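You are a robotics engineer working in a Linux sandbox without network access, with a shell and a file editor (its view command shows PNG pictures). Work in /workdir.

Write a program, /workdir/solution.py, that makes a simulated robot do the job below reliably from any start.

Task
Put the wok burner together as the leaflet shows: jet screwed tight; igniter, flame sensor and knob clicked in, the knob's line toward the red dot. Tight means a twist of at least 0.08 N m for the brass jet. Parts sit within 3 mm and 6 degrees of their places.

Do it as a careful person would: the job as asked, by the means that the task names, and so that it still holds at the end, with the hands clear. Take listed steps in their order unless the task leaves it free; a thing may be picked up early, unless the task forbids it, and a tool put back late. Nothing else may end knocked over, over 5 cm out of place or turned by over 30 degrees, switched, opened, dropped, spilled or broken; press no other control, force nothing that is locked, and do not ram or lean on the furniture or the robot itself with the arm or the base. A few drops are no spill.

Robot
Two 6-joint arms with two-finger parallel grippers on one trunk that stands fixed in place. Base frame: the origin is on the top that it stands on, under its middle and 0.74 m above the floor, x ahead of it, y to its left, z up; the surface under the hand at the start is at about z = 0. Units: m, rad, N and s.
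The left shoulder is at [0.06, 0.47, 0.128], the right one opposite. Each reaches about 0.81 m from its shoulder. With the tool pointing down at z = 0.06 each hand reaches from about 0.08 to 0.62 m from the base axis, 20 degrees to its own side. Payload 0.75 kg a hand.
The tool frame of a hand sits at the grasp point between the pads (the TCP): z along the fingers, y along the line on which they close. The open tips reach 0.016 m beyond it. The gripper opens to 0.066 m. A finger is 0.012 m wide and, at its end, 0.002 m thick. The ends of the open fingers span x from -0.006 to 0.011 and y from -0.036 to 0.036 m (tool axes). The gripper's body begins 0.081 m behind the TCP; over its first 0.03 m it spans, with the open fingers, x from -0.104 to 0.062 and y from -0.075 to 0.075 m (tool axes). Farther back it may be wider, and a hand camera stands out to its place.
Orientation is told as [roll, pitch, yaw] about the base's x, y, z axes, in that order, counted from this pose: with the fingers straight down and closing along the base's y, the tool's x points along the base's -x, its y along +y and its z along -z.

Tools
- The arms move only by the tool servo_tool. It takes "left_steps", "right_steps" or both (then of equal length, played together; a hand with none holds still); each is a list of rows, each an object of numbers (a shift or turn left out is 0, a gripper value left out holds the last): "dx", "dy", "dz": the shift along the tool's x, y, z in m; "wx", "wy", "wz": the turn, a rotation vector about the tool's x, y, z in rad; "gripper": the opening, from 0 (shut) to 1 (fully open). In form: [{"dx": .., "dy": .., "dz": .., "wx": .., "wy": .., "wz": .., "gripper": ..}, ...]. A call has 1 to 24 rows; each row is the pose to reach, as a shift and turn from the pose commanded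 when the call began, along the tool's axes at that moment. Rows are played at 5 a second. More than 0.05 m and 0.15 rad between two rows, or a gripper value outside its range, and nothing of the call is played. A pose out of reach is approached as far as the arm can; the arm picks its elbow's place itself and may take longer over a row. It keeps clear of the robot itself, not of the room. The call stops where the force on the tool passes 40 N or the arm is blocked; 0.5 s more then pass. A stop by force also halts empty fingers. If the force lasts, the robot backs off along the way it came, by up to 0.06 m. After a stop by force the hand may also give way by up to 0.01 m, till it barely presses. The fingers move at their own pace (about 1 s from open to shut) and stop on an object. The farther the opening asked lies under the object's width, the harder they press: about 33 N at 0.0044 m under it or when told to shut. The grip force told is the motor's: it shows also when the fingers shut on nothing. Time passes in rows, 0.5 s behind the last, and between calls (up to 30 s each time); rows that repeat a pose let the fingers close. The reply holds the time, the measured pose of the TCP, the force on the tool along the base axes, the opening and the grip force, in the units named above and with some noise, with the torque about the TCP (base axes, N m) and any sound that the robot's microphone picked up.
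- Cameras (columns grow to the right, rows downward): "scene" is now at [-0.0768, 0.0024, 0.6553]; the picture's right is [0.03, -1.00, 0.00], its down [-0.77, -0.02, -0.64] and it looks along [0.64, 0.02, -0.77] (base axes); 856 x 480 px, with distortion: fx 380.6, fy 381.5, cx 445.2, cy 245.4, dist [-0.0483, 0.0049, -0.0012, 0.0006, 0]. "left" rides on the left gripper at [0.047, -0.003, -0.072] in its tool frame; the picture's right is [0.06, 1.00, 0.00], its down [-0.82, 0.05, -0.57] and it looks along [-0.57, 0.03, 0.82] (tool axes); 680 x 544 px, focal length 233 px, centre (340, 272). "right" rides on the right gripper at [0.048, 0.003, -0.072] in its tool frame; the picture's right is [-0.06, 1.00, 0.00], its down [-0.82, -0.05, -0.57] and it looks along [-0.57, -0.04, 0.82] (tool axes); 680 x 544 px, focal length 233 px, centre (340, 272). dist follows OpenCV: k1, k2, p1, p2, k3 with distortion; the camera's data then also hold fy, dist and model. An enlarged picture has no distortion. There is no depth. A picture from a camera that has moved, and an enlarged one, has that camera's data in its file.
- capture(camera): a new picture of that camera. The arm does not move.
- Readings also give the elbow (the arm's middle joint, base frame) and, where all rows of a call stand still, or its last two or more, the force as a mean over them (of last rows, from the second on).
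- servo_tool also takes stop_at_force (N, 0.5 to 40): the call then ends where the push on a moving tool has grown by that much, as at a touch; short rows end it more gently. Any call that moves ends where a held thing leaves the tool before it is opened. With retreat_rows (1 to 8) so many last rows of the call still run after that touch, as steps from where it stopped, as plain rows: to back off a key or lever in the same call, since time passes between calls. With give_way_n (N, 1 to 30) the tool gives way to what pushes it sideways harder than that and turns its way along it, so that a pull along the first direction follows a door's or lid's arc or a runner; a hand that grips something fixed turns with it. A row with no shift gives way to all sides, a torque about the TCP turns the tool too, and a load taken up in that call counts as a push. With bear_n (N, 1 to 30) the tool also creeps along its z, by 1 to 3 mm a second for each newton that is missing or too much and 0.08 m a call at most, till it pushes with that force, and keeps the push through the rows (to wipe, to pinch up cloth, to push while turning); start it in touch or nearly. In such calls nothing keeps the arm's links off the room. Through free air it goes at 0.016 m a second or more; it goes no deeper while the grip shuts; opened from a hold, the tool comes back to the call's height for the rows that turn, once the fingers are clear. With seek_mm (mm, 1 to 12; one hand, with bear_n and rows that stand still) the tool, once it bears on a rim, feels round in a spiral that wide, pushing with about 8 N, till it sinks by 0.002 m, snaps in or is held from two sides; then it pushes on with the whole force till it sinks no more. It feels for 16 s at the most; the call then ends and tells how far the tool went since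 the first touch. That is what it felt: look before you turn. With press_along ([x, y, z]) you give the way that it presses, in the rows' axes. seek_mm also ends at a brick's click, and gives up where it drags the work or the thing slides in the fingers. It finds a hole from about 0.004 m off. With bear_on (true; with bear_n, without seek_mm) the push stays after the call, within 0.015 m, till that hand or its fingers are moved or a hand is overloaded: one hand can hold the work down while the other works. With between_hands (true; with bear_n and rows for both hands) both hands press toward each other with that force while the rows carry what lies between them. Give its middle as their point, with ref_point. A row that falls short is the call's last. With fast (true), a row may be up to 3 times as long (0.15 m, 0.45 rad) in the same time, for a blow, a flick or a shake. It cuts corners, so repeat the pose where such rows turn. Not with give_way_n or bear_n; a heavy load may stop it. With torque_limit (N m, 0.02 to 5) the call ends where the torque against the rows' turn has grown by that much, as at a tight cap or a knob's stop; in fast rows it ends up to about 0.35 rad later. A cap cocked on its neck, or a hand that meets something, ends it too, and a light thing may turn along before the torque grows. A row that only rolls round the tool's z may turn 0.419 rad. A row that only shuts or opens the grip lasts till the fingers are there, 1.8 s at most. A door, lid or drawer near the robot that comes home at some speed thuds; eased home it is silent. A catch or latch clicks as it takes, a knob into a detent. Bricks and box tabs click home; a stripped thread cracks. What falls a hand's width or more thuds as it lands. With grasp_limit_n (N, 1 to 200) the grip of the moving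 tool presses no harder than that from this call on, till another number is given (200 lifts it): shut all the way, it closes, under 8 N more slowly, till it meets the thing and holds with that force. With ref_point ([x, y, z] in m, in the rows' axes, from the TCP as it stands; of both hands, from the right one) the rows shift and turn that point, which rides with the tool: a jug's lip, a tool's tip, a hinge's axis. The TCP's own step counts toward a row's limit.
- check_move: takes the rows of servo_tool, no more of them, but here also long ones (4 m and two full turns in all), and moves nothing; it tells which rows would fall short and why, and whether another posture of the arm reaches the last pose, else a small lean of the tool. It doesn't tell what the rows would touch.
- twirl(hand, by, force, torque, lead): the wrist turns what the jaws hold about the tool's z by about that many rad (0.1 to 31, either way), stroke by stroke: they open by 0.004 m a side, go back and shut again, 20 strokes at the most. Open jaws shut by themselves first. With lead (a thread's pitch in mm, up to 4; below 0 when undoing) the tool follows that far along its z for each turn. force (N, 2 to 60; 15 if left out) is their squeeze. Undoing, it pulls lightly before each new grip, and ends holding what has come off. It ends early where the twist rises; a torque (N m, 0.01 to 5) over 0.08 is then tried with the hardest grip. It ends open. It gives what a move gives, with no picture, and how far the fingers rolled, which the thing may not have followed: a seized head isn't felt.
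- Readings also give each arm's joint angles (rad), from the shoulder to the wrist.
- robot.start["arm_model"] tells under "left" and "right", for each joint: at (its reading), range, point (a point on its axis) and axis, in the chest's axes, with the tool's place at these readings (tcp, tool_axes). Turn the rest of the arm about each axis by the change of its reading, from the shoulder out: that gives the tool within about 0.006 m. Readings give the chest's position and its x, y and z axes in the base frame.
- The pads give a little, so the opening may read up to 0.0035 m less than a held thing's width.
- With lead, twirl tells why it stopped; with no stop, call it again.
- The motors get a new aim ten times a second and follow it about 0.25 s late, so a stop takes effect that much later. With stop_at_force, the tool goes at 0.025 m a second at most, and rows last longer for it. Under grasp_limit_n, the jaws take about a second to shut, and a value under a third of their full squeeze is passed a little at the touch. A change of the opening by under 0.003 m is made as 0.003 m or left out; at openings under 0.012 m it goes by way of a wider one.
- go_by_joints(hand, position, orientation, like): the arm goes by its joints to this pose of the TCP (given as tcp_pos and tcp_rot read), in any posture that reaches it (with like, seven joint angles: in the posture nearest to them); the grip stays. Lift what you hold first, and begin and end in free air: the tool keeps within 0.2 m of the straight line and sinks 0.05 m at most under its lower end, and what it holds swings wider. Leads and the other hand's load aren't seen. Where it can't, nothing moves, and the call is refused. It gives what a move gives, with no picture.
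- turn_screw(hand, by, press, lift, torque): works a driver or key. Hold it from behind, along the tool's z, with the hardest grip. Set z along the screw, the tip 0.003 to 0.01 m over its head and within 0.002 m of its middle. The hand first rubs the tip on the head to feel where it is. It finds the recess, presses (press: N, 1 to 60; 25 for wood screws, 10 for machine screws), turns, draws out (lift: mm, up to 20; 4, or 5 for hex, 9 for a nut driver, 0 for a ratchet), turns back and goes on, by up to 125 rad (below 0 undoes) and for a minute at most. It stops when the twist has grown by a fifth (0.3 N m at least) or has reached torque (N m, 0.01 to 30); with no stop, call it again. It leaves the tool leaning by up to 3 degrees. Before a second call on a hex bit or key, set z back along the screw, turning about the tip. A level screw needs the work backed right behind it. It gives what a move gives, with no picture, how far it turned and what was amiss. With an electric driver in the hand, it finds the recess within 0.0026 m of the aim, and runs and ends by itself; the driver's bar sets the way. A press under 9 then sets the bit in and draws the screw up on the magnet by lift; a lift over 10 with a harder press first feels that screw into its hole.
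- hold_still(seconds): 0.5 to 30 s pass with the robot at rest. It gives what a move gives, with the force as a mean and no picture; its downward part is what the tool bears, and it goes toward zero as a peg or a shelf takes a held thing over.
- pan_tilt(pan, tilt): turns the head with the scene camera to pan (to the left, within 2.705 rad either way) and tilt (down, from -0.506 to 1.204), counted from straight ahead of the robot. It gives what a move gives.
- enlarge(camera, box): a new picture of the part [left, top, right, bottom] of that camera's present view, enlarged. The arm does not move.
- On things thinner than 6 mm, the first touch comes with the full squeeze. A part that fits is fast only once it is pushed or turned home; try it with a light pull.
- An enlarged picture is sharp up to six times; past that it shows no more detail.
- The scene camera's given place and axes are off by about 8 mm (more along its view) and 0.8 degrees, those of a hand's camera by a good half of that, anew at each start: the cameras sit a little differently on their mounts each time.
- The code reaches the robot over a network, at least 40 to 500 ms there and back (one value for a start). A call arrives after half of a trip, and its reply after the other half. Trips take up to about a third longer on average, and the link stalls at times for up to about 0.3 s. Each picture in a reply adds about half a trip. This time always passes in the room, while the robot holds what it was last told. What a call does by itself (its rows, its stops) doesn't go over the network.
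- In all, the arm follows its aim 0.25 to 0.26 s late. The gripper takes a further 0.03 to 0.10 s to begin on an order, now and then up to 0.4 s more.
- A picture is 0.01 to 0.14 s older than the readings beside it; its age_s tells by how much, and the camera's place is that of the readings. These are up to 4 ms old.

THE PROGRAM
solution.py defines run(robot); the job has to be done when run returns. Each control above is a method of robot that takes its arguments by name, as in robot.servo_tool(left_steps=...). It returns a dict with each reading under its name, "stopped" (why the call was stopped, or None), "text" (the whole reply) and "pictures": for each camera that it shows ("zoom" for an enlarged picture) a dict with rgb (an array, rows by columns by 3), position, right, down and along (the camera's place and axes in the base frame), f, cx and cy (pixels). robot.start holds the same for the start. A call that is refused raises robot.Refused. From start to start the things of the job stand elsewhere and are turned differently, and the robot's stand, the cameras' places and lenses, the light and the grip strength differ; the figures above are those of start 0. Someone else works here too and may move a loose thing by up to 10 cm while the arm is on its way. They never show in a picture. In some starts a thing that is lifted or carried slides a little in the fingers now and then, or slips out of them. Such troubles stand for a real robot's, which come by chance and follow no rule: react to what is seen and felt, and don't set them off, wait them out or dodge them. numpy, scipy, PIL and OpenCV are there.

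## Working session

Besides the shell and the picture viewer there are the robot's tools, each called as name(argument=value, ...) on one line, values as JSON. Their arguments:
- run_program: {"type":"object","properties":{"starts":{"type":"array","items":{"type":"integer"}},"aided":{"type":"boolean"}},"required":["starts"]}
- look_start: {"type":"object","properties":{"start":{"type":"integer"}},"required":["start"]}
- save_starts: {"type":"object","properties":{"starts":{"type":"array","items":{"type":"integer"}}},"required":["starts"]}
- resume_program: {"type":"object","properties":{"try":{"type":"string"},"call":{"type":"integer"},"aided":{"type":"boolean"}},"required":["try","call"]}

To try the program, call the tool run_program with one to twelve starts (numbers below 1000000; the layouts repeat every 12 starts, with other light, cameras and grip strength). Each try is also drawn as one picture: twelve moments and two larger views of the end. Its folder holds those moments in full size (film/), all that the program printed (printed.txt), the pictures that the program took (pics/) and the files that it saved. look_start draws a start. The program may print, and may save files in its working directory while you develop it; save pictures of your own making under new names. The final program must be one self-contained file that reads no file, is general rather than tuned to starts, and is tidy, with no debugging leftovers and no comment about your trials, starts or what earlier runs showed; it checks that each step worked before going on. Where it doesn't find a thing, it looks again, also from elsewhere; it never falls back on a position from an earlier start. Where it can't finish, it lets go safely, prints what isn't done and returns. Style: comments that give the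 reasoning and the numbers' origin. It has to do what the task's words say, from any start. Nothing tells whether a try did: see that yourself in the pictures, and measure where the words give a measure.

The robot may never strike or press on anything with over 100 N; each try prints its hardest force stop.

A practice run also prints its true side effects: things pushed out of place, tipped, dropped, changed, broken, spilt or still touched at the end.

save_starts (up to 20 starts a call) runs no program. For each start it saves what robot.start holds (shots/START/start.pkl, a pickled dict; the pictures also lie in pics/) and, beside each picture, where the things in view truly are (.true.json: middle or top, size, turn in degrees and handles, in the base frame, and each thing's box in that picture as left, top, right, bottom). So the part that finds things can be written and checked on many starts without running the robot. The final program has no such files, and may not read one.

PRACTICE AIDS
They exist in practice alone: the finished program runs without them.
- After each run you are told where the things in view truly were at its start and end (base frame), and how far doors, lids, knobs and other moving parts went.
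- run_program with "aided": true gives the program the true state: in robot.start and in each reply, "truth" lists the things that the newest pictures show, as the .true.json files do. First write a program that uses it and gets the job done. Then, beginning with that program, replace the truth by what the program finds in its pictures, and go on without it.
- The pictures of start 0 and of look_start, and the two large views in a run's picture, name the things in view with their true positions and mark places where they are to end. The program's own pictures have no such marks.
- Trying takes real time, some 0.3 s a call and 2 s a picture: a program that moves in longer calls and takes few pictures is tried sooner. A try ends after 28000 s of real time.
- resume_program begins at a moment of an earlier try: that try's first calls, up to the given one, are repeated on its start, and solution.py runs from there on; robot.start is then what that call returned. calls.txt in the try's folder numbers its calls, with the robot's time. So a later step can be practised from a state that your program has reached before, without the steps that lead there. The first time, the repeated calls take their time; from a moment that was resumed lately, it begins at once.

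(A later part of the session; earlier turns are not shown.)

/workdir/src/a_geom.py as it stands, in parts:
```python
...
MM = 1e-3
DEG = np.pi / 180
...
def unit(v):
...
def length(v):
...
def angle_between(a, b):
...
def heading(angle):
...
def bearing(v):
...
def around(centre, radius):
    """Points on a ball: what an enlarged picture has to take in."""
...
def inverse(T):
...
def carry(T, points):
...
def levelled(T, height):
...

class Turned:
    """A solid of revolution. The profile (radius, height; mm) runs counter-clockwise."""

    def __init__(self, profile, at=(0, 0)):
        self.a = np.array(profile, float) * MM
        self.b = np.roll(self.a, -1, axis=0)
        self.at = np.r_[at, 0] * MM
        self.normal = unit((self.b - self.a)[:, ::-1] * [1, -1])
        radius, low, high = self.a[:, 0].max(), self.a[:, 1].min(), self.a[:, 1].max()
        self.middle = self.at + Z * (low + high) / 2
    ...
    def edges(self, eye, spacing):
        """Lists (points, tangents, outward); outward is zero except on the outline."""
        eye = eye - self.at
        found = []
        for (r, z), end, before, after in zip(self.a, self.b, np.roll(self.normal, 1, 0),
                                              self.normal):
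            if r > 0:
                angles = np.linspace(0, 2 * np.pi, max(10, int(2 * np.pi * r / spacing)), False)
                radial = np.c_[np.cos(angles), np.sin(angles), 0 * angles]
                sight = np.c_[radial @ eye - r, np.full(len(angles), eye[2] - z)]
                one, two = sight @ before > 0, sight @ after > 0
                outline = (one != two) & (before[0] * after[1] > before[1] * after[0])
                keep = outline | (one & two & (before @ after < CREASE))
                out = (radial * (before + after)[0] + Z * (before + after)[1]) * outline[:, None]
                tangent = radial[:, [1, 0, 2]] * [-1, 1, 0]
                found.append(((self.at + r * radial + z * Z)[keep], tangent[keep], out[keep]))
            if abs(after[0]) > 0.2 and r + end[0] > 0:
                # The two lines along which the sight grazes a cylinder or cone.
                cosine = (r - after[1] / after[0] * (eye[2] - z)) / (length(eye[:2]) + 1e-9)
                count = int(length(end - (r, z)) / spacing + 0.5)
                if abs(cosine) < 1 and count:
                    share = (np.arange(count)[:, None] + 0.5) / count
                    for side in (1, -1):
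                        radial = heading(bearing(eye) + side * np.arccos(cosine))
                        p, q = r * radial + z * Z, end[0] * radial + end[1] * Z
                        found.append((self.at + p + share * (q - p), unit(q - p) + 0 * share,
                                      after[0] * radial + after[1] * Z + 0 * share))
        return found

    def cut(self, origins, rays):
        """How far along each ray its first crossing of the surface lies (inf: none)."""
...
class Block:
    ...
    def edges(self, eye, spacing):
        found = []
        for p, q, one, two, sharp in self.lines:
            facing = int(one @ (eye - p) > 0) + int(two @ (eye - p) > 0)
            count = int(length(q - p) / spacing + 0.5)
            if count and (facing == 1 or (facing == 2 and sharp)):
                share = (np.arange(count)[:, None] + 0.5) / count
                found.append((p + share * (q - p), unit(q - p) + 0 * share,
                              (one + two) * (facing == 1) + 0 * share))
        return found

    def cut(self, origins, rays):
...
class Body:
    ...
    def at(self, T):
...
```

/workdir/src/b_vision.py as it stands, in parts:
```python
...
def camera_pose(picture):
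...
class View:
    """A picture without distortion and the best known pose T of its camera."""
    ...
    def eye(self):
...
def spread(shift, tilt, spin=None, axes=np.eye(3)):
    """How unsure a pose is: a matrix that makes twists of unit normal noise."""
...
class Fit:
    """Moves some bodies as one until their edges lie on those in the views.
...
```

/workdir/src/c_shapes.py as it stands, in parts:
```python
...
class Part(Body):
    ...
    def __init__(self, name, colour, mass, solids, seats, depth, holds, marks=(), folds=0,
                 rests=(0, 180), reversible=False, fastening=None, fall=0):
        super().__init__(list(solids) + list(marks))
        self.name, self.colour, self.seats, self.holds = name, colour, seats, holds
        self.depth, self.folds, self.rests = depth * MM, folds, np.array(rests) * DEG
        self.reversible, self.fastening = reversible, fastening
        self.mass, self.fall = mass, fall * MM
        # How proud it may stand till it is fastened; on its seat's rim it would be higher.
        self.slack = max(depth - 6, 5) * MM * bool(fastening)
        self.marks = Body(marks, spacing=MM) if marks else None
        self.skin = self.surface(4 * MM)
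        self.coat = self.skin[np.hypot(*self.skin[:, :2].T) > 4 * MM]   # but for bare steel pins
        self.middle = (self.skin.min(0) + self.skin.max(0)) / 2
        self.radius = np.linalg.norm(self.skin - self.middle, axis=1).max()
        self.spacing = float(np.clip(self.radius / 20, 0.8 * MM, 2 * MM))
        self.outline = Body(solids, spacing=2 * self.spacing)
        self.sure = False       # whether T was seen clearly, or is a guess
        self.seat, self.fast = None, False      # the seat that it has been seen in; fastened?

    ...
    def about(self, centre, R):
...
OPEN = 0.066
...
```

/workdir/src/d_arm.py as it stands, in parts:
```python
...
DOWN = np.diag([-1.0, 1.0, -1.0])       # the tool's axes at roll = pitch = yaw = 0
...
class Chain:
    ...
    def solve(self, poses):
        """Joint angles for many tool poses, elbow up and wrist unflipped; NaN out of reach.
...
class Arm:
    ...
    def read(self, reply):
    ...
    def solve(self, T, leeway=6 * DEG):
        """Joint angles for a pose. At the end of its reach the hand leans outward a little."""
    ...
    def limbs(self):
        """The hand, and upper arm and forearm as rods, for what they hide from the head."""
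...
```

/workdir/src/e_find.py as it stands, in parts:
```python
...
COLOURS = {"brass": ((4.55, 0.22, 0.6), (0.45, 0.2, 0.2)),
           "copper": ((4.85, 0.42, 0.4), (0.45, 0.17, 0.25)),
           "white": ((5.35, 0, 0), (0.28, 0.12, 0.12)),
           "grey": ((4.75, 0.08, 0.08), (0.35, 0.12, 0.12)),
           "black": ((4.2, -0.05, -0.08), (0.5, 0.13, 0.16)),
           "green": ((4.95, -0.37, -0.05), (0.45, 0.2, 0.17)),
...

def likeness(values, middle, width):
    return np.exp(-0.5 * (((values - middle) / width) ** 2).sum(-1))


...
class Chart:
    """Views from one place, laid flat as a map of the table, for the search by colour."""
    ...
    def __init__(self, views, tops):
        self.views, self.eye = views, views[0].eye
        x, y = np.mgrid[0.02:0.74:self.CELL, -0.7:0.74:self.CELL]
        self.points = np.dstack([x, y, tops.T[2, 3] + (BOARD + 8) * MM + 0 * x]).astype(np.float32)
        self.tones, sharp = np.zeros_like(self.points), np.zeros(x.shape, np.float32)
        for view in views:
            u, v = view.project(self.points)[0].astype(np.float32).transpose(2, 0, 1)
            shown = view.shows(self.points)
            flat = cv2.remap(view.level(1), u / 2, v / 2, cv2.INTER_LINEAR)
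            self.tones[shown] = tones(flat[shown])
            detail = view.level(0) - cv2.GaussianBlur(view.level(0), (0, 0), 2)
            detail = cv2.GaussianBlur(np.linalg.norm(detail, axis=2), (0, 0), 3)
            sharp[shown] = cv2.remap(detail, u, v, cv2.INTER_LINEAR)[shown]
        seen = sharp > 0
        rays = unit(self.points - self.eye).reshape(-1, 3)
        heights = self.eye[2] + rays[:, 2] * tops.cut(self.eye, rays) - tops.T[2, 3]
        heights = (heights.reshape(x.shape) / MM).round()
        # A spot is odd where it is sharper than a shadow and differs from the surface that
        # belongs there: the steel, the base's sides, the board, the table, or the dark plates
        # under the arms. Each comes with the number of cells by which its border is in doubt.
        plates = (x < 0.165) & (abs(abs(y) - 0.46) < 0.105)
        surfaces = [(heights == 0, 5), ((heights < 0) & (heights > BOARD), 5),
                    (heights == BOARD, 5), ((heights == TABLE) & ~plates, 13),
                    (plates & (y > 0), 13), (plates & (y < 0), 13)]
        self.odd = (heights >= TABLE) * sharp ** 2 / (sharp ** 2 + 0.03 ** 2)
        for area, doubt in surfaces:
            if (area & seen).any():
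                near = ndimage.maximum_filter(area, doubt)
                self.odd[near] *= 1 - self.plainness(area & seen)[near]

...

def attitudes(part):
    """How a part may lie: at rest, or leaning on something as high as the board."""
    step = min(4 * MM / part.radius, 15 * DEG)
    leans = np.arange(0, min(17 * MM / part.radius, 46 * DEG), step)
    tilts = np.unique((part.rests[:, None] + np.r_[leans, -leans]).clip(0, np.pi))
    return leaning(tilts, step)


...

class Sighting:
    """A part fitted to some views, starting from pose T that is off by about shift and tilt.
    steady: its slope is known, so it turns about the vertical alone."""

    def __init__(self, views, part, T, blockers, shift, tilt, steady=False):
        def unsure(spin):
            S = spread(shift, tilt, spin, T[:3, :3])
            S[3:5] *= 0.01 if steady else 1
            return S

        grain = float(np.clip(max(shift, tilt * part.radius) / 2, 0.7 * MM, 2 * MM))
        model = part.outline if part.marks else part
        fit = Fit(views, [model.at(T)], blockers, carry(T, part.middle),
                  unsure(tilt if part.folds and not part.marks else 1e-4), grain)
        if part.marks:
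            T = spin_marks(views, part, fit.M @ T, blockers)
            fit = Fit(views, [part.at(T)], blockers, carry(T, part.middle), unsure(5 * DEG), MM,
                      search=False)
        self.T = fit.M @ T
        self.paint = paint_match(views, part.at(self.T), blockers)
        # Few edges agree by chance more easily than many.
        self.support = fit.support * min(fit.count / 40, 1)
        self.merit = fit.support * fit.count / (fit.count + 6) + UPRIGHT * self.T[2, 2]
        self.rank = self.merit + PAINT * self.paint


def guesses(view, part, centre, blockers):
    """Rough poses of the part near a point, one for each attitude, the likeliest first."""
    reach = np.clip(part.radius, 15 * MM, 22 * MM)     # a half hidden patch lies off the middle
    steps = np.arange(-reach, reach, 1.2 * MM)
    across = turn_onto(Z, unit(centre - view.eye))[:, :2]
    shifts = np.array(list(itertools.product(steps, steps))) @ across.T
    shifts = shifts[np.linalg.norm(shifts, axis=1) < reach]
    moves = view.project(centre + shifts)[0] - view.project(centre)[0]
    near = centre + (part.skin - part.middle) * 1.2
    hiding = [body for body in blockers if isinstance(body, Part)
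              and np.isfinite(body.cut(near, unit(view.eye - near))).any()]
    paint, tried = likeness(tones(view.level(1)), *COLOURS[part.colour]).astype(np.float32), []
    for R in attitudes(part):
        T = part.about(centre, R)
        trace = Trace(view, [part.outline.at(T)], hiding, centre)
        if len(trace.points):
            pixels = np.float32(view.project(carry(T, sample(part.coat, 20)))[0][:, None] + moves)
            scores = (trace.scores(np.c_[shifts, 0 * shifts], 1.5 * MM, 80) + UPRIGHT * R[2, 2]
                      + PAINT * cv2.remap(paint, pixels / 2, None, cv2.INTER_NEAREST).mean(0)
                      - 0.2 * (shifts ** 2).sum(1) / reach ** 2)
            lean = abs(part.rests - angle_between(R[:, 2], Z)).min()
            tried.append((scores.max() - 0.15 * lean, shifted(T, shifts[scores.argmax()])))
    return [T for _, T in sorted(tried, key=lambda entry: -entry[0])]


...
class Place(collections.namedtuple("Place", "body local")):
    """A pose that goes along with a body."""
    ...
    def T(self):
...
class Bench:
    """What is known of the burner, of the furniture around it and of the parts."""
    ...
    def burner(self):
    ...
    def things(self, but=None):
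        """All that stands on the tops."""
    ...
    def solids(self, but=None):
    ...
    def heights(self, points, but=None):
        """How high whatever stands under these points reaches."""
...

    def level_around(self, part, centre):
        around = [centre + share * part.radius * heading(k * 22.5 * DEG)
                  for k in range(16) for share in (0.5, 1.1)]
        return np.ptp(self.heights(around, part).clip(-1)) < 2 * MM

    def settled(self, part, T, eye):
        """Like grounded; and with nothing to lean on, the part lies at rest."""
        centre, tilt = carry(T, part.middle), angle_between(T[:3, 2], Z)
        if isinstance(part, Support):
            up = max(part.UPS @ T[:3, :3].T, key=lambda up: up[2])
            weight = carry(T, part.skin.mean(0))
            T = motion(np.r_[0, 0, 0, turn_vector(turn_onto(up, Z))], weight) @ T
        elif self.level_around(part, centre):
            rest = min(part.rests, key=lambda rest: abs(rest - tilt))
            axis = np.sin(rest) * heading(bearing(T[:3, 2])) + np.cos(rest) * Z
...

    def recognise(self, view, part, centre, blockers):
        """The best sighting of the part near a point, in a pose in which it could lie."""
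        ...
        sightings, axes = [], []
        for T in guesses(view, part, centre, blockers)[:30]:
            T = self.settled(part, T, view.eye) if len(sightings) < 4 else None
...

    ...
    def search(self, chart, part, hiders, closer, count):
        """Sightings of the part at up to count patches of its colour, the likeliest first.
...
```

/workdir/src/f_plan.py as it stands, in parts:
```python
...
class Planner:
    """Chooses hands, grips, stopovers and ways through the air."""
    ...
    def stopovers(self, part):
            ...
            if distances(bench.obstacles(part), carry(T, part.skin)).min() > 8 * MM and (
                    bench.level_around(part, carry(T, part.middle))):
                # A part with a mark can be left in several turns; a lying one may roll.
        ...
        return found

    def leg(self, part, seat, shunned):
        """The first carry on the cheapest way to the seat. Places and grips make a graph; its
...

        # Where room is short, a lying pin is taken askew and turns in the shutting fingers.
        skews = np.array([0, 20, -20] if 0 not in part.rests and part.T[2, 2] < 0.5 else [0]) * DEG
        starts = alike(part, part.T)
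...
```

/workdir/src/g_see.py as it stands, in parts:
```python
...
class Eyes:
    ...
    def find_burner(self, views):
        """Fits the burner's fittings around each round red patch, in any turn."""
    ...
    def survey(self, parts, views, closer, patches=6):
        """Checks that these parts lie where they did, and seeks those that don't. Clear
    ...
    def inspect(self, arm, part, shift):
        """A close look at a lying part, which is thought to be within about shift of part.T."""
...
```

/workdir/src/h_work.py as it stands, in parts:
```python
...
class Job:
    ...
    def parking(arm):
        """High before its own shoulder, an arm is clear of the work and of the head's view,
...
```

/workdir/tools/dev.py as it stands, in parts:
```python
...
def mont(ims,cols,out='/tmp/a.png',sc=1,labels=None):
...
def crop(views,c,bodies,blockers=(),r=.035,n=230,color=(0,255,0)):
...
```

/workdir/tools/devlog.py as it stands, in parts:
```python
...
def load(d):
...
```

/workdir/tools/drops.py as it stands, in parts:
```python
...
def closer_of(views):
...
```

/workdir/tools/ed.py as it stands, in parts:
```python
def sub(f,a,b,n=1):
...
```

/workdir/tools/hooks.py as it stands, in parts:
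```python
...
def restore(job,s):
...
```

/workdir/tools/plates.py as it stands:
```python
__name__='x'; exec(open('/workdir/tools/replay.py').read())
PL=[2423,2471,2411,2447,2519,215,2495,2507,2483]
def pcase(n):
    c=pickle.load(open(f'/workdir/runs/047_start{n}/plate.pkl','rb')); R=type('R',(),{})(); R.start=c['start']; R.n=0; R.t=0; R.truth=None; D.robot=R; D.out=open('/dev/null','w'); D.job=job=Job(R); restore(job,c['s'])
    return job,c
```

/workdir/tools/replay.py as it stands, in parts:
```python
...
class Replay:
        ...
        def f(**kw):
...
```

View /tmp/a.png

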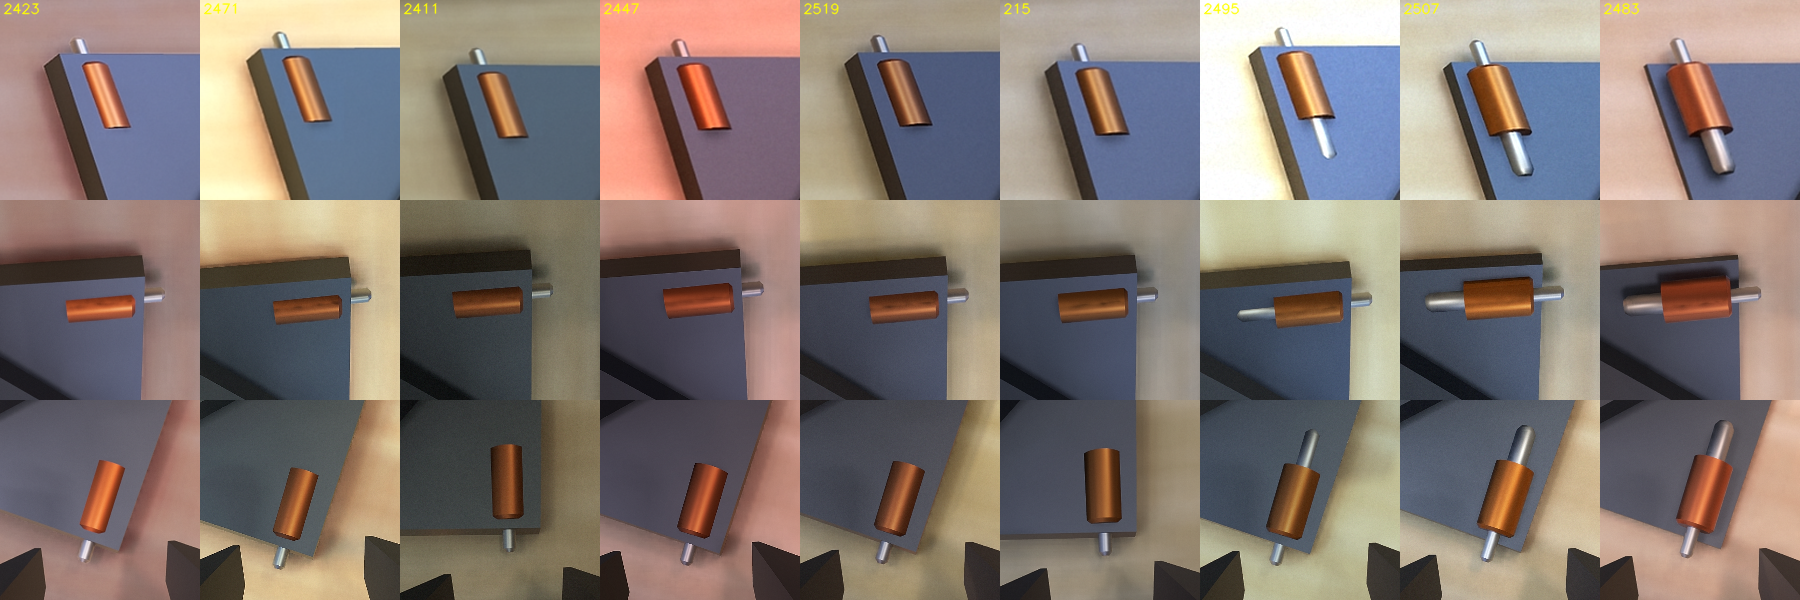

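```bash
cd /workdir && cat tools/ed.py && python - <<'E'
exec(open('tools/ed.py').read())
sub('a','''class Turned:
    """A solid of revolution.''','''def straight_edge(p, q, outward, spacing):
    """Points, tangents and outward along a line; outward is zero except on an outline."""
    count = int(length(q - p) / spacing + 0.5)
    share = (np.arange(count)[:, None] + 0.5) / max(count, 1)
    return p + share * (q - p), unit(q - p) + 0 * share, outward + 0 * share


class Turned:
    """A solid of revolution.''')
sub('a','''        """Lists (points, tangents, outward); outward is zero except on the outline."""
''','')
sub('a','''                count = int(length(end - (r, z)) / spacing + 0.5)
                if abs(cosine) < 1 and count:
                    share = (np.arange(count)[:, None] + 0.5) / count
                    for side in (1, -1):
                        radial = heading(bearing(eye) + side * np.arccos(cosine))
                        p, q = r * radial + z * Z, end[0] * radial + end[1] * Z
                        found.append((self.at + p + share * (q - p), unit(q - p) + 0 * share,
                                      after[0] * radial + after[1] * Z + 0 * share))
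''','''                for side in (1, -1) if abs(cosine) < 1 else ():
                    plane = np.array([heading(bearing(eye) + side * np.arccos(cosine)), Z])
                    p, q = self.at + np.array([(r, z), end]) @ plane
                    found.append(straight_edge(p, q, after @ plane, spacing))
''')
sub('a','''            count = int(length(q - p) / spacing + 0.5)
            if count and (facing == 1 or (facing == 2 and sharp)):
                share = (np.arange(count)[:, None] + 0.5) / count
                found.append((p + share * (q - p), unit(q - p) + 0 * share,
                              (one + two) * (facing == 1) + 0 * share))
''','''            if facing == 1 or (facing == 2 and sharp):
                found.append(straight_edge(p, q, (one + two) * (facing == 1), spacing))
''')
sub('e','''def likeness(values''','''def on_plate(x, y, margin=0.0):
    """Whether a spot is on one of the dark plates under the arms."""
    return (x < 0.165 + margin) & (abs(abs(y) - 0.46) < 0.105 + margin)


def likeness(values''')
sub('e','''(x < 0.165) & (abs(abs(y) - 0.46) < 0.105)
        surfaces''','''on_plate(x, y)
        surfaces''')
sub('e','''def attitudes(part):
    """How a part may lie: at rest, or leaning on something as high as the board."""
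    step = min(4 * MM / part.radius, 15 * DEG)
    leans = np.arange(0, min(17 * MM / part.radius, 46 * DEG), step)
''','''def attitudes(part, relief):
    """How a part may lie: at rest, or leaning on something that high, a rack at the least."""
    step = min(4 * MM / part.radius, 15 * DEG)
    leans = np.arange(0, min(max(relief, 17 * MM) / part.radius, 46 * DEG), step)
''')
sub('e','def guesses(view, part, centre, blockers):','def guesses(view, part, centre, relief, blockers):')
sub('e','in attitudes(part):','in attitudes(part, relief):')
sub('e','''    def level_around(self, part, centre):
''','''    def relief(self, part, centre):
        """How uneven the ground is around a part at that spot."""
''')
sub('e','''np.ptp(self.heights(around, part).clip(-1)) < 2 * MM''','''np.ptp(self.heights(around, part).clip(-1))''')
sub('e','elif self.level_around(part, centre):','elif self.relief(part, centre) < 2 * MM:')
sub('f','bench.level_around(part, carry(T, part.middle))):','bench.relief(part, carry(T, part.middle)) < 2 * MM):')
sub('e','guesses(view, part, centre, blockers)[:30]','guesses(view, part, centre, self.relief(part, centre), blockers)[:30]')
sub('e','''class Sighting:
''','''class SunkPin(Body):
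    """A pin that lies on the table within an arm's plate. The plate does not bear it, but
    hides it up to some level over its axis. Its thin ends may stick out at the plate's side."""

    def __init__(self, pin, level):
        super().__init__(pin.solids, spacing=pin.spacing)
        self.level = level

    def edges(self, eye):
        foot, axis = self.T[:3, 3], self.T[:3, 2]
        across = unit(np.cross(Z, axis))
        up = np.cross(axis, across)
        points, tangents, outward = super().edges(eye)
        free = (points - foot) @ up > self.level
        keep = free | (np.linalg.norm(np.cross(points - foot, axis), axis=1) < 4 * MM)
        found = [(points[keep], tangents[keep], (outward * free[:, None])[keep])]
        r, z = self.solids[0].a.T[..., None]
        half = np.sqrt((r ** 2 - self.level ** 2).clip(0))
        for side in (across, -across):
            rim = foot + self.level * up + z * axis + half * side
            found += [straight_edge(rim[k], rim[k + 1], side, self.spacing)
                      for k in np.flatnonzero(half[:-1] + half[1:])]
        return [np.vstack(column) for column in zip(*found)]


class Sighting:
''')
sub('e','''        model = part.outline if part.marks else part
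        fit = Fit(views, [model.at(T)], blockers, carry(T, part.middle),
                  unsure(tilt if part.folds and not part.marks else 1e-4), grain)
''','''        models = [part.outline if part.marks else part]
        if part.is_pin and abs(T[2, 2]) < 0.3 and on_plate(*carry(T, part.middle)[:2], 25 * MM):
            # The plates stand 1 to 11 mm high; each level narrows the pin by about 0.8 mm more.
            models += [SunkPin(part, level * MM) for level in (1.9, 2.8, 3.5, 4, 4.4, 4.7, 5)]
        spin = tilt if part.folds and not part.marks else 1e-4
        fit = max((Fit(views, [model.at(T)], blockers, carry(T, part.middle), unsure(spin), grain)
                   for model in models), key=lambda fit: fit.support)
''')
sub('c','''        self.mass, self.fall = mass, fall * MM
''','''        self.mass, self.fall, self.is_pin = mass, fall * MM, 0 not in rests
''')
sub('f','if 0 not in part.rests and part.T[2, 2] < 0.5','if part.is_pin and part.T[2, 2] < 0.5')
E
cat > tools/t_plate.py <<'E'
exec(open('/workdir/tools/plates.py').read())
def one(n):
    job,c=pcase(n); b=job.bench; p=b.parts[2]; ctr=carry(c['T'],p.middle); out=[n]
    def er(T): return '%s ax %.0f'%(((carry(T,p.middle)-ctr)/MM).round(1),angle_between(T[:3,2],c['T'][:3,2])/DEG)
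    views=[View(*v) for v in c['over']]; head=View(*c['head']); ch=Chart(views,b.tops); hid=job.eyes.limbs(); p.T=None
    spots=ch.spots(p,[*b.things(p),b.bounds,*b.feet,*hid],6)
    k=[(i,round(float(m),2)) for i,(m,r) in enumerate(spots) if angle_between(r,ctr-ch.eye)<.02]; out.append(('spot',k,round(float(spots[0][0]),2)))
    if k:
        ray=spots[k[0][0]][1]; centre=ch.eye+ray*(b.tops.cut(ch.eye,ray[None])[0]+9*MM/ray[2]); t=time.time()
        s=b.recognise(head,p,centre,b.solids(p)+hid); out.append(s and 'head %s sup %.2f merit %.2f paint %.2f %.1fs'%(er(s.T),s.support,s.merit,s.paint,time.time()-t))
    for (pv,snap),sh in zip(c['hand'],(4,3.5,1.2)):
        T0=p.T if sh<2 else p.about(ctr,c['T'][:3,:3]@(DOWN if sh==4 else np.eye(3)))
        if T0 is None: continue
        restore(job,snap); b=job.bench; p=b.parts[2]; p.T=T0; arm=job.arms[1]; arm.view=lambda *a:View(*pv); n0=len(D.fits); t=time.time()
        try: job.eyes.inspect(arm,p,sh*MM); f=[x[0] for x in D.fits[n0:]]; out.append('\n    %s %s %.1fs'%(er(p.T),[round(max(f[i:i+8]),2) for i in range(0,len(f),8)],time.time()-t))
        except Trouble as e: out.append('\n    FAIL')
    return ' '.join(map(str,out))
for n in PL: print(one(n))
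E
python tools/t_plate.py
```

```text
def sub(f,a,b,n=1):
    f=f if '/' in f or '.' in f else __import__('glob').glob('/workdir/src/%s_*.py'%f)[0]
    s=open(f).read(); assert a in s,(f,a); open(f,'w').write(s.replace(a,b) if n==0 else s.replace(a,b,n))
def between(f,a,b,new):
    f=f if '/' in f or '.' in f else __import__('glob').glob('/workdir/src/%s_*.py'%f)[0]
    s=open(f).read(); i=s.index(a); j=s.index(b,i) if b else len(s); open(f,'w').write(s[:i]+new+s[j:])
2423 ('spot', [(0, 0.21)], 0.21) head [-1.   0.4 -0.2] ax 0 sup 0.58 merit 0.55 paint 0.25 1.5s 
    [-1.4  1.3  0.7] ax 7 [0.54, 0.62, 0.52] 0.7s 
    [-1.9  0.5  1.3] ax 7 [0.68, 0.56, 0.63] 0.7s 
    [-1.8  0.5  1.3] ax 7 [0.67, 0.52, 0.67] 0.7s
2471 ('spot', [(1, 0.2)], 0.2) head [ 0.9 -0.5 -0.3] ax 2 sup 0.60 merit 0.58 paint 0.29 1.6s 
    [0.5 0.5 1.1] ax 7 [0.5, 0.66, 0.54] 0.7s 
    [ 1.5 -0.8 -0.4] ax 0 [0.68, 0.64, 0.68] 0.7s 
    [ 1.2 -1.   0.3] ax 0 [0.7, 0.58, 0.7] 0.7s
2411 ('spot', [(0, 0.29)], 0.29) head [-4.2  2.2 -0.3] ax 1 sup 0.61 merit 0.59 paint 0.34 1.6s 
    [-4.9  2.8  0.7] ax 7 [0.64, 0.67, 0.56] 0.7s 
    [-4.7  2.1 -0.4] ax 1 [0.66, 0.59, 0.73] 0.7s 
    [-4.8  2.5 -0.4] ax 1 [0.74, 0.6, 0.74] 0.7s
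2447 ('spot', [(3, 0.16)], 0.21) head [-7.8 10.9  0.1] ax 170 sup 0.41 merit 0.40 paint 0.28 1.5s 
    [-1.7  3.3  1.6] ax 10 [0.63, 0.68, 0.62] 0.7s 
    [-0.2  1.1  0.3] ax 1 [0.64, 0.58, 0.68] 0.8s 
    [-0.4  1.3  0.1] ax 0 [0.69, 0.59, 0.7] 0.7s
2519 ('spot', [(0, 0.25)], 0.25) head [-0.2 -0.  -0.4] ax 1 sup 0.67 merit 0.65 paint 0.26 1.6s 
    [-0.4  0.7  1. ] ax 6 [0.56, 0.71, 0.6] 0.7s 
    [-0.5 -0.2 -0.2] ax 0 [0.72, 0.62, 0.73] 0.7s 
    [-0.7 -0.2 -0.5] ax 0 [0.75, 0.59, 0.75] 0.7s
215 ('spot', [(0, 0.27)], 0.27) head [-2.8  4.3 -0.2] ax 7 sup 0.37 merit 0.35 paint 0.25 1.6s 
    [-3.6  1.9  1.2] ax 8 [0.6, 0.66, 0.61] 0.7s 
    [-3.5  0.7 -0.3] ax 0 [0.61, 0.57, 0.63] 0.7s 
    [-3.8  0.9  0. ] ax 1 [0.7, 0.55, 0.71] 0.7s
2495 ('spot', [(0, 0.27)], 0.27) head [ 2.2 -2.2 -0.2] ax 0 sup 0.66 merit 0.63 paint 0.31 1.6s 
    [ 0.8 -1.5  0.8] ax 4 [0.52, 0.59, 0.66] 0.7s 
    [ 0.6 -2.   0.1] ax 0 [0.66, 0.56, 0.66] 0.7s 
    [ 0.4 -2.1 -0.5] ax 0 [0.7, 0.55, 0.7] 0.7s
2507 ('spot', [(0, 0.34)], 0.34) head [-1.9  0.6  0.1] ax 2 sup 0.69 merit 0.66 paint 0.38 1.6s 
    [-1.5  4.1  0.4] ax 2 [0.47, 0.61, 0.52] 0.7s 
    [-1.5  1.2  0.2] ax 0 [0.73, 0.56, 0.72] 0.7s 
    [-1.5  0.8 -0.2] ax 0 [0.78, 0.54, 0.78] 0.7s
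2483 ('spot', [(0, 0.37)], 0.37) head [-1.  -0.2 -0.3] ax 2 sup 0.68 merit 0.65 paint 0.41 1.6s 
    [-2.2  0.5  0.1] ax 2 [0.47, 0.62, 0.43] 0.7s 
    [-2.5  0.5  0.1] ax 0 [0.7, 0.53, 0.71] 0.8s 
    [-2.4  0.5  0. ] ax 0 [0.74, 0.53, 0.75] 0.7s
```

```bash
cd /workdir && python - <<'E'
exec(open('/workdir/tools/plates.py').read())
ims=[];lab=[]
for n in (2423,2447,215,2495):
    job,c=pcase(n); b=job.bench; p=b.parts[2]; ctr=carry(c['T'],p.middle)
    for v in (View(*c['head']),View(*c['hand'][1][0])):
        ms=[SunkPin(p,l*MM) for l in (1.9, 2.8, 3.5, 4, 4.4, 4.7, 5)]
        fs=[Fit([v],[m.at(c['T'])],[],ctr,spread(3*MM,3*DEG,1e-4,c['T'][:3,:3]),1.5*MM) for m in ms]
        k=int(np.argmax([f.support for f in fs])); print(n,[round(f.support,2) for f in fs],fs[k].count)
        ims.append(crop([v],ctr,[ms[k].at(fs[k].M@c['T'])],r=.026,n=380))
mont(ims,4)
E
```

```text
2423 [0.23, 0.37, 0.23, 0.36, 0.59, 0.53, 0.54] 149
2423 [0.29, 0.33, 0.39, 0.31, 0.68, 0.62, 0.42] 135
2447 [0.3, 0.5, 0.62, 0.32, 0.43, 0.54, 0.62] 136
2447 [0.25, 0.51, 0.68, 0.51, 0.54, 0.48, 0.52] 145
215 [0.34, 0.54, 0.6, 0.38, 0.48, 0.6, 0.63] 139
215 [0.31, 0.56, 0.66, 0.63, 0.44, 0.55, 0.39] 148
2495 [0.45, 0.41, 0.41, 0.48, 0.49, 0.4, 0.39] 149
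2495 [0.67, 0.64, 0.6, 0.38, 0.39, 0.43, 0.45] 181
```

View /tmp/a.png

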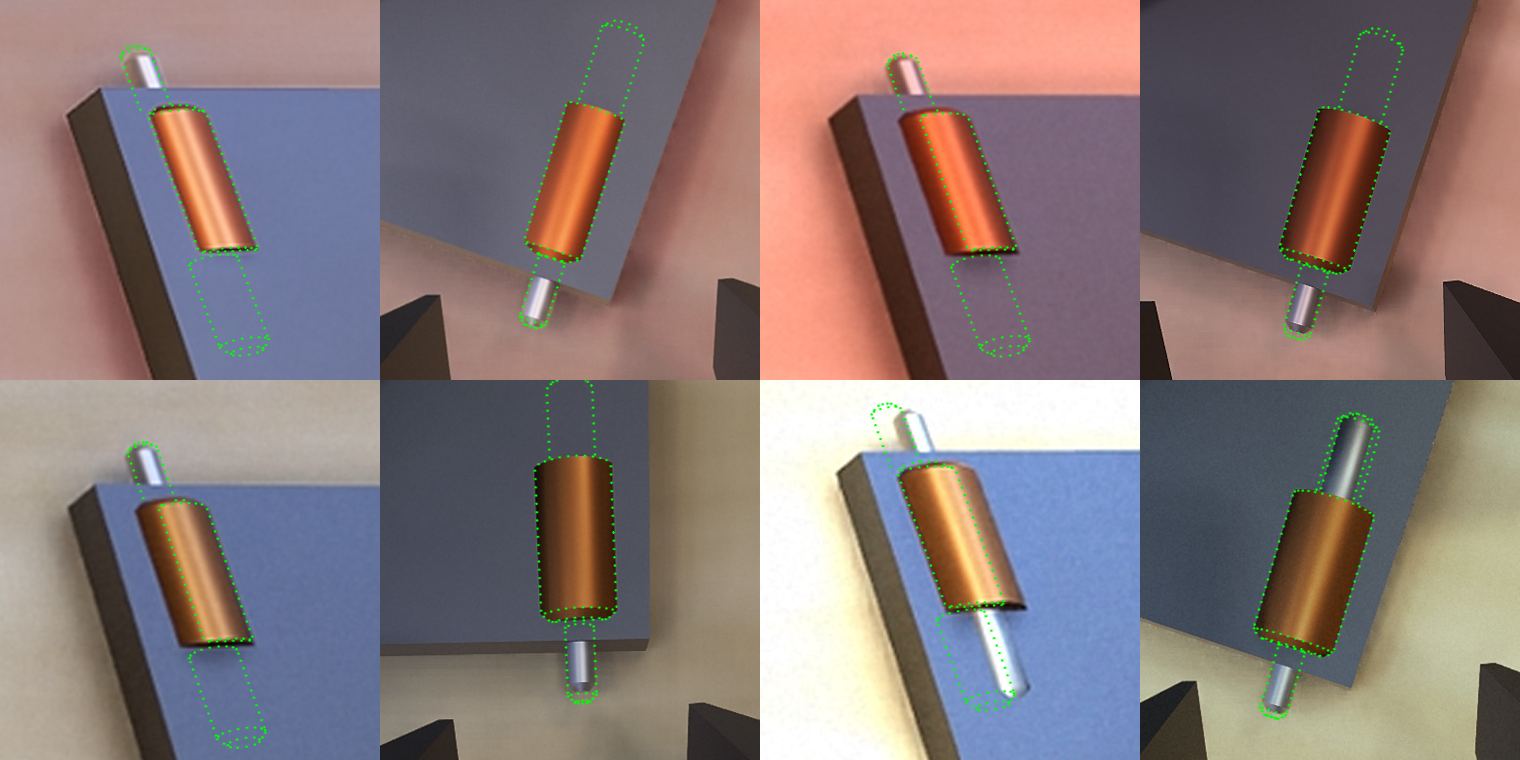

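```bash
cd /workdir && python - <<'E'
exec(open('tools/ed.py').read())
sub('e','(1.9, 2.8, 3.5, 4, 4.4, 4.7, 5)','(1.9, 2.8, 3.5, 4, 4.4, 4.7)')
sub('e','each level narrows the pin by about 0.8 mm more.','each level takes 0.7 mm more off the pin\'s width.')
E
cat > tools/t_206.py <<'E'
exec(open('/workdir/tools/drops.py').read())
d='/workdir/runs/045_start206/pics/'
fs=sorted(glob.glob(d+'*.png'),key=lambda f:int(os.path.basename(f).split('_')[0]))
R=type('R',(),{})(); R.start=dict(pickle.load(open('/workdir/shots/2/start.pkl','rb'))); R.n=R.t=0; R.truth=None; D.robot=R; D.out=sys.stdout; D.base=None; D.job=job=Job(R)
first=[json.load(open(f[:-4]+'.json'))['along'] for f in fs[4:10]]
al=[json.load(open(f[:-4]+'.json'))['along'] for f in fs]
k=[i for i in range(len(fs)-6) if all(angle_between(al[i+j],first[j])<.03 for j in range(6))][-1]
head=camera_pose(pic(fs[3])); views=[View(pic(f),head) for f in fs[k:k+6]]
cx=[pic(f)['cx'] for f in fs[4:10]]; C=[json.load(open(f[:-4]+'.json'))['cx'] for f in fs]
k=[i for i in range(len(fs)-6) if all(abs(C[i+j]-cx[j])<90 for j in range(6))][-1]; views=[View(pic(f),head) for f in fs[k:k+6]]; print(fs[k])
e=job.eyes; seen=e.find_burner(views); b=e.bench=job.bench=Bench(levelled(seen,seen[2,3]),[a.foot for a in job.arms]); e.head=b.burner@inverse(seen)@head
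for v in views: v.T=e.head
for a in job.arms: a.q=a.solve(job.parking(a)); a.gap=OPEN; a.parked=True
for p in b.parts[:4]: p.seat=Place(b.fittings,p.seats[0]); p.T=p.seat.T
e.survey(b.parts[4:],views,closer_of(views)); p=b.parts[4]
print(p.T is not None and (p.centre,angle_between(p.T[:3,2],Z)/DEG,p.sure))
if p.T is not None:
    job.planner=Planner(b,job.arms,e.head[:3,3]); job.planner.leg(p,b.free(p,p.seats)[0],[])
    mont([crop(views,p.centre,[p],b.solids(p),r=.08,n=500)],1)
E
python tools/t_206.py
```

```text
/workdir/runs/045_start206/pics/762_zoom.png
   0     0 find_burner [0.37 0.1  0.05] 0.70/2147 0.70/2147 (0.5s) 
   0     0 survey burner head? NONE; centre disc?  0.08/1085 0.07/527 0.07/1100 0.51/303 0.33/289 0.34/399 (28.5s) 
False
```

```bash
cd /workdir && cat > /tmp/t.py <<'E'
exec(open('/workdir/tools/t_206.py').read())
ch=Chart(views,b.tops); hid=e.limbs(); true=b.burner[:3,3]+np.array([.432-.372,.247-.086,.043-.057])
spots=ch.spots(p,[*b.things(p),b.bounds,*b.feet,*hid],12)
for m,r in spots: print(round(float(m),2),(angle_between(r,true-ch.eye)*length(true-ch.eye)/MM).__round__())
v=closer_of(views)(around(true,p.radius+25*MM)); t=time.time()
print('relief',b.relief(p,true))
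G=guesses(v,p,true+[.008,.008,0],b.relief(p,true),b.solids(p)); print(len(G),time.time()-t)
for T in G[:6]: print((carry(T,p.middle)-true)/MM,angle_between(T[:3,2],Z)/DEG,b.settled(p,T,v.eye) is not None)
s=b.recognise(v,p,true,b.solids(p)); print(s and (s.support,s.paint,(carry(s.T,p.middle)-true)/MM))
pa=ch.odd*likeness(ch.tones,*COLOURS['grey'])
f=lambda a:np.dstack([(a[::-1,::-1]*255).astype(np.uint8)]*3)
mont([f(pa),f(ch.odd),crop([v],true,[p.at(G[0])],r=.08,n=360)],3)
E
python /tmp/t.py
```

```text
/workdir/runs/045_start206/pics/762_zoom.png
   0     0 find_burner [0.37 0.1  0.05] 0.70/2147 0.70/2147 (0.5s) 
   0     0 survey burner head? NONE; centre disc?  0.08/1085 0.07/527 0.07/1100 0.51/303 0.33/289 0.34/399 (28.9s) 
False
0.31 1
0.02 148
relief 0.04500000000000001
796 2.244830369949341
[ 4.04  2.12 -5.92] 28.539083603407565 True
[ 3.6   1.28 -6.66] 28.539083603407565 False
[ 4.04  2.12 -5.92] 28.539083603407565 True
[ 4.49  2.95 -5.18] 24.462071660134928 False
[ 4.49  2.95 -5.18] 24.462071660134917 False
[ 3.16  0.45 -7.4 ] 24.462071660134917 False
(0.6826048609270063, 0.6805650327864131, array([-1.03, -0.54,  0.54]))
```

View /tmp/a.png

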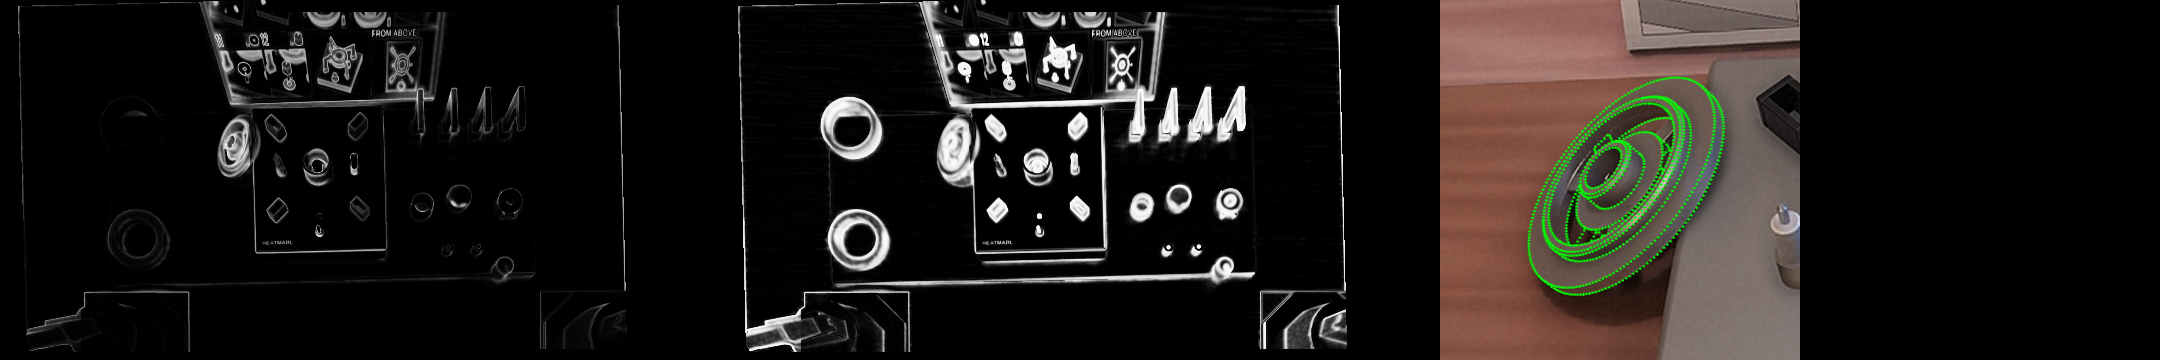

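```bash
cd /workdir && python - <<'E'
import glob,re
for f in sorted(glob.glob('runs/0[2-4]*/out.txt')):
    L=open(f).read().split('\n')
    for i,l in enumerate(L):
        if 'RECOVER' in l and 'slipped' in l:
            b=[x for x in L[:i] if ' inspect ' in x][-1]; a=[x for x in L[i:] if ' inspect ' in x and ' at ' in x][:1]; g=[x for x in L[:i] if ' leg ' in x][-1]
            at=lambda x:re.search(r'at (\[.*?\]) tilt (\S+)',x).groups() if ' at ' in x else None
            print(f[5:-8],l.split('the ')[1][:14],at(b),'->',a and at(a[0]),'goal',re.search(r'-> (\[.*?\])',g).group(1))
E
sed -n '/def follow/,/def jump/p' src/d_arm.py | head -70; grep -n "slipped" -B12 -A3 src/d_arm.py
```

```text
    def follow(self, path, gap=None, when=0):
        aims = self.leading(path)
        self.send(aims + aims[-1:], gap, when)     # one row more lets the arm come to rest

    def step(self, q):
        """Goes to near joint angles and, in free air, learns from where it comes to rest."""
        before = self.q
        self.jump(self.leading([q])[0])
        self.call("hold_still", self.aim, seconds=0.5)
        # In free air, friction reads as up to 6 N upward and the hand ends within 2.5 mm.
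        # If it misses twice running without such a force, the fault is the model's.
        miss = length((self.pose_at(q) - self.pose)[:3, 3])
        upward = self.reply[self.name + "_ft_force"][2]
        self.touches = upward > 9 or (miss > 5 * MM and not self.touches)
        if self.touches:
            return
        # The robot solves for the joints to some 3 mrad of the tool's turn.
        scatter = np.linalg.solve(self.chain.jacobian(self.q, self.command[:3, 3]),
                                  spread(0.25 * MM, 0.003))
        self.lag.learn(self.q, *self.torques(self.q), self.ways, self.aim - self.q,
                       scatter @ scatter.T, self.ways * (self.q - before) > RUN_UP / 2)

    def near(self, T):
        """Joint angles for a near pose: over a few cm the joints' way there is straight."""
        q = self.solve(T)
        if abs(q - self.q).max() > 1:
            raise Trouble(f"the {self.name} wrist would have to flip")
        return q

    def move(self, T):
        self.step(self.near(T))

    def feel(self, T, step=2 * MM):
        """Moves in short rows to a pose that may lie beyond a touch."""
        twist = twist_between(self.pose, T)
        count = int(max(length(twist[:3]), length(twist[3:]) / 10) / step) + 2
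        self.follow(np.linspace(self.q, self.near(T), count)[1:])

    def approach(self, T, back, within, attempts=4):
        """Comes to pose T from the offset back. Only a joint that slides ends where it is
        told, so all get a run-up; what is learnt from a miss corrects the next attempt."""
        goal = self.near(T)
        way = goal - self.solve(shifted(T, back))
        before = goal - np.copysign(np.maximum(abs(way), RUN_UP), way)
        for attempt in range(attempts):
            self.step(before)
            self.step(goal)
            if self.touches or length((T - self.pose)[:3, 3] / within) < 1 + 0.3 * attempt:
                break

    def push(self, force, **options):
        """Leans on what the hand touches with this force. The joints are springs, so a mere
        shift of the command would push sideways as well."""
        torques = self.chain.jacobian(self.q, self.pose[:3, 3])[:3].T @ force
        self.ways = np.clip(torques / STIFFNESS / 0.005, -1, 1)
        aim = self.q + torques / STIFFNESS + self.lag.lead(*self.torques(self.q), self.ways)
        self.send([(self.aim + aim) / 2, aim, aim], **options)

    def jaws(self, gap, force=200):
        """Takes the strain off the arm first, so that it neither springs nor drags."""
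        self.push(0 * Z, gap=gap, when=-1, grasp_limit_n=force)

    def swing(self, corners, pace=0.95):
        """Joint angles through some postures, a row apart, slower at both ends."""
        path = np.vstack([np.linspace(a, b, 5, False) for a, b in zip(corners, corners[1:])]
                         + [corners[-1]])
        poses = [self.chain.forward(q) for q in path]
        twists = [twist_between(A, B) for A, B in zip(poses, poses[1:])]
        rows = np.cumsum([0] + [max(length(t[:3]) / ROW_SHIFT, length(t[3:]) / ROW_TURN, 1e-6)
                                for t in twists])
270-
271-    def call(self, control, aim, **arguments):
272-        """Calls a control that leaves the joints with this command, unless it is stopped:
273-        then the robot takes the measured pose for its command."""
274-        try:
275-            reply = getattr(self.robot, control)(**arguments)
276-        except self.robot.Refused as refusal:
277-            raise Trouble(f"the {self.name} arm refused: {refusal}") from None
278-        self.read(reply)
279-        self.clicked |= bool(re.search("heard:.*(snap|click)", reply["text"]))
280-        self.aim = self.q if reply["stopped"] else aim
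281-        if self.part and self.gap < 0.6 * self.grip.width:
282:            raise Trouble(f"the {self.part_with().name} has slipped out of the {self.name} hand")
283-        if reply["stopped"]:
284-            raise Stopped(f"the {self.name} arm was {reply['stopped']}")
285-Traceback (most recent call last):
  File "<stdin>", line 8, in <module>
AttributeError: 'NoneType' object has no attribute 'group'
```

```bash
cd /workdir && python - <<'E'
import glob,re
for f in sorted(glob.glob('runs/0[2-4]*/out.txt')):
    L=open(f).read().split('\n')
    for i,l in enumerate(L):
        if 'RECOVER' in l and 'slipped' in l:
            b=[x for x in L[:i] if ' inspect ' in x][-1]; a=[x for x in L[i:] if ' inspect ' in x and ' at ' in x][:1]; g=[x for x in L[:i] if ' leg ' in x and '->' in x][-1]
            at=lambda x:re.search(r'at (\[.*?\]) tilt (\S+)',x).groups() if ' at ' in x else None
            print(f[5:-8],l.split('the ')[1][:14],at(b),'->',a and at(a[0]),'goal',g.split('->')[1][:20])
E
```

```text
Traceback (most recent call last):
  File "<stdin>", line 6, in <module>
IndexError: list index out of range
```

```bash
cd /workdir && cat > tools/slips.py <<'E'
import glob,re
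for f in sorted(glob.glob('runs/0[2-9]*/out.txt')):
    L=open(f).read().split('\n')
    for i,l in enumerate(L):
      try:
        if 'RECOVER' in l and 'slipped' in l:
            b=[x for x in L[:i] if ' inspect ' in x][-1]; a=[x for x in L[i:] if ' inspect ' in x and ' at ' in x][:1]; g=[x for x in L[:i] if ' leg ' in x and '->' in x][-1]
            at=lambda x:re.search(r'at (\[.*?\]) tilt (\S+)',x).groups() if ' at ' in x else None
            print(f[5:-8],l.split('the ')[1][:14],at(b),'->',a and at(a[0]),'goal',g.split('->')[1][:20])
      except Exception: pass
E
python tools/slips.py
```

```text
(no output)
```

```bash
cd /workdir && grep -c slipped runs/0[3-4]*/out.txt | grep -v ":0"; grep -n -B8 -A8 "RECOVER.*slipped" runs/039_start192/out.txt | cut -c1-170 | head -30
```

```text
runs/030_start172/out.txt:3
runs/030_start173/out.txt:3
runs/030_start178/out.txt:6
runs/030_start180/out.txt:2
runs/032_start182/out.txt:2
runs/032_start183/out.txt:7
runs/032_start184/out.txt:5
runs/032_start185/out.txt:7
runs/035_start184/out.txt:3
runs/039_start192/out.txt:2
runs/039_start194/out.txt:6
runs/039_start202/out.txt:3
415- 578   588 inspect right centre disc at [ -47.5 -284.4  -44.7] tilt 0.0 yaw 88.1 ERR [ 2.5 -0.7  1. ] tilt 0/0 0.69/276 0.55/367 0.68/276 (0.2s) 
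416- 580   590 move right miss [-0.2 -0.3  0.3 -0.2  0.1 -0. ] F[2.4, 0.3, 4.4] gap 58.0   (0.0s) 
417- 581   590    seen_at right [ 0.   0.  -0.5 -0.  -0.   0. ] left [ 0.  -0.  -0.3 -0.  -0.  -0. ]
418- 581   590 inspect right centre disc at [ -47.3 -283.9  -45. ] tilt 0.9 yaw 88.1 ERR [ 2.7 -0.2  0.7] tilt 1/0 0.66/266 0.56/359 0.61/266 (0.2s) 
419- 583   593 move right miss [-0.5 -0.2 -1.   0.2  0.1 -0.2] F[-3.5, -3.1, 3.1] gap 58.0   (0.0s) 
420- 584   595 jaws F[-1.6, -1.0, 0.3] gap 44.9   (0.0s) 
421- 584   595 take centre disc 0.69/276 0.55/367 0.68/276 0.66/266 0.56/359 0.61/266 (1.6s) 
422- 585   596 feel right miss [-0.3  0.1 -0.7 -0.1  0.2  0.2] F[-2.4, -0.5, -0.3] gap 0.0 stopped in row 3 (right hand): the held thing left the tool; the commanded pose
423: 585   596 RECOVER <run_path>.Trouble: the centre disc has slipped out of the right hand
424- 586   598 jaws F[-0.2, 0.0, -4.8] gap 6.0   (0.0s) 
425- 588   600 move right miss [-1.3 -0.7 -1.5 -0.1  0.2  0.4] F[-0.8, 0.9, -7.1] gap 6.0   (0.0s) 
426- 595   603 track_burner [ 1.1 -0.9  0.   0.   0.  -0. ] 0.75/3401 (0.4s) 
427- 595   603 survey centre disc? ERR [2.6 2.  1. ] tilt 1/0 0.83/121 0.83/230 0.75/212 0.76/744 0.67/542 0.76/279 (0.5s) 
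428- 596   607 travel right miss [ 0.4  1.3  1.   0.2 -0.   0.1]  (0.1s) 
429- 597   607    seen_at right [ 0.   0.  -0.8  0.   0.  -0. ] left [ 0.  -0.  -0.5 -0.   0.  -0. ]
430- 597   607 inspect right centre disc at [ -48.7 -286.2  -44.5] tilt 1.0 yaw 88.3 ERR [ 2.2 -0.4  1.3] tilt 1/0 0.68/286 0.51/363 0.68/287 (0.2s) 
431- 597   607 leg centre disc n132 tot 4.1 room [12. 12.] | R th-30 [lean-29 c0.6] [lean-30 c0.6]  (1.6s) 
```

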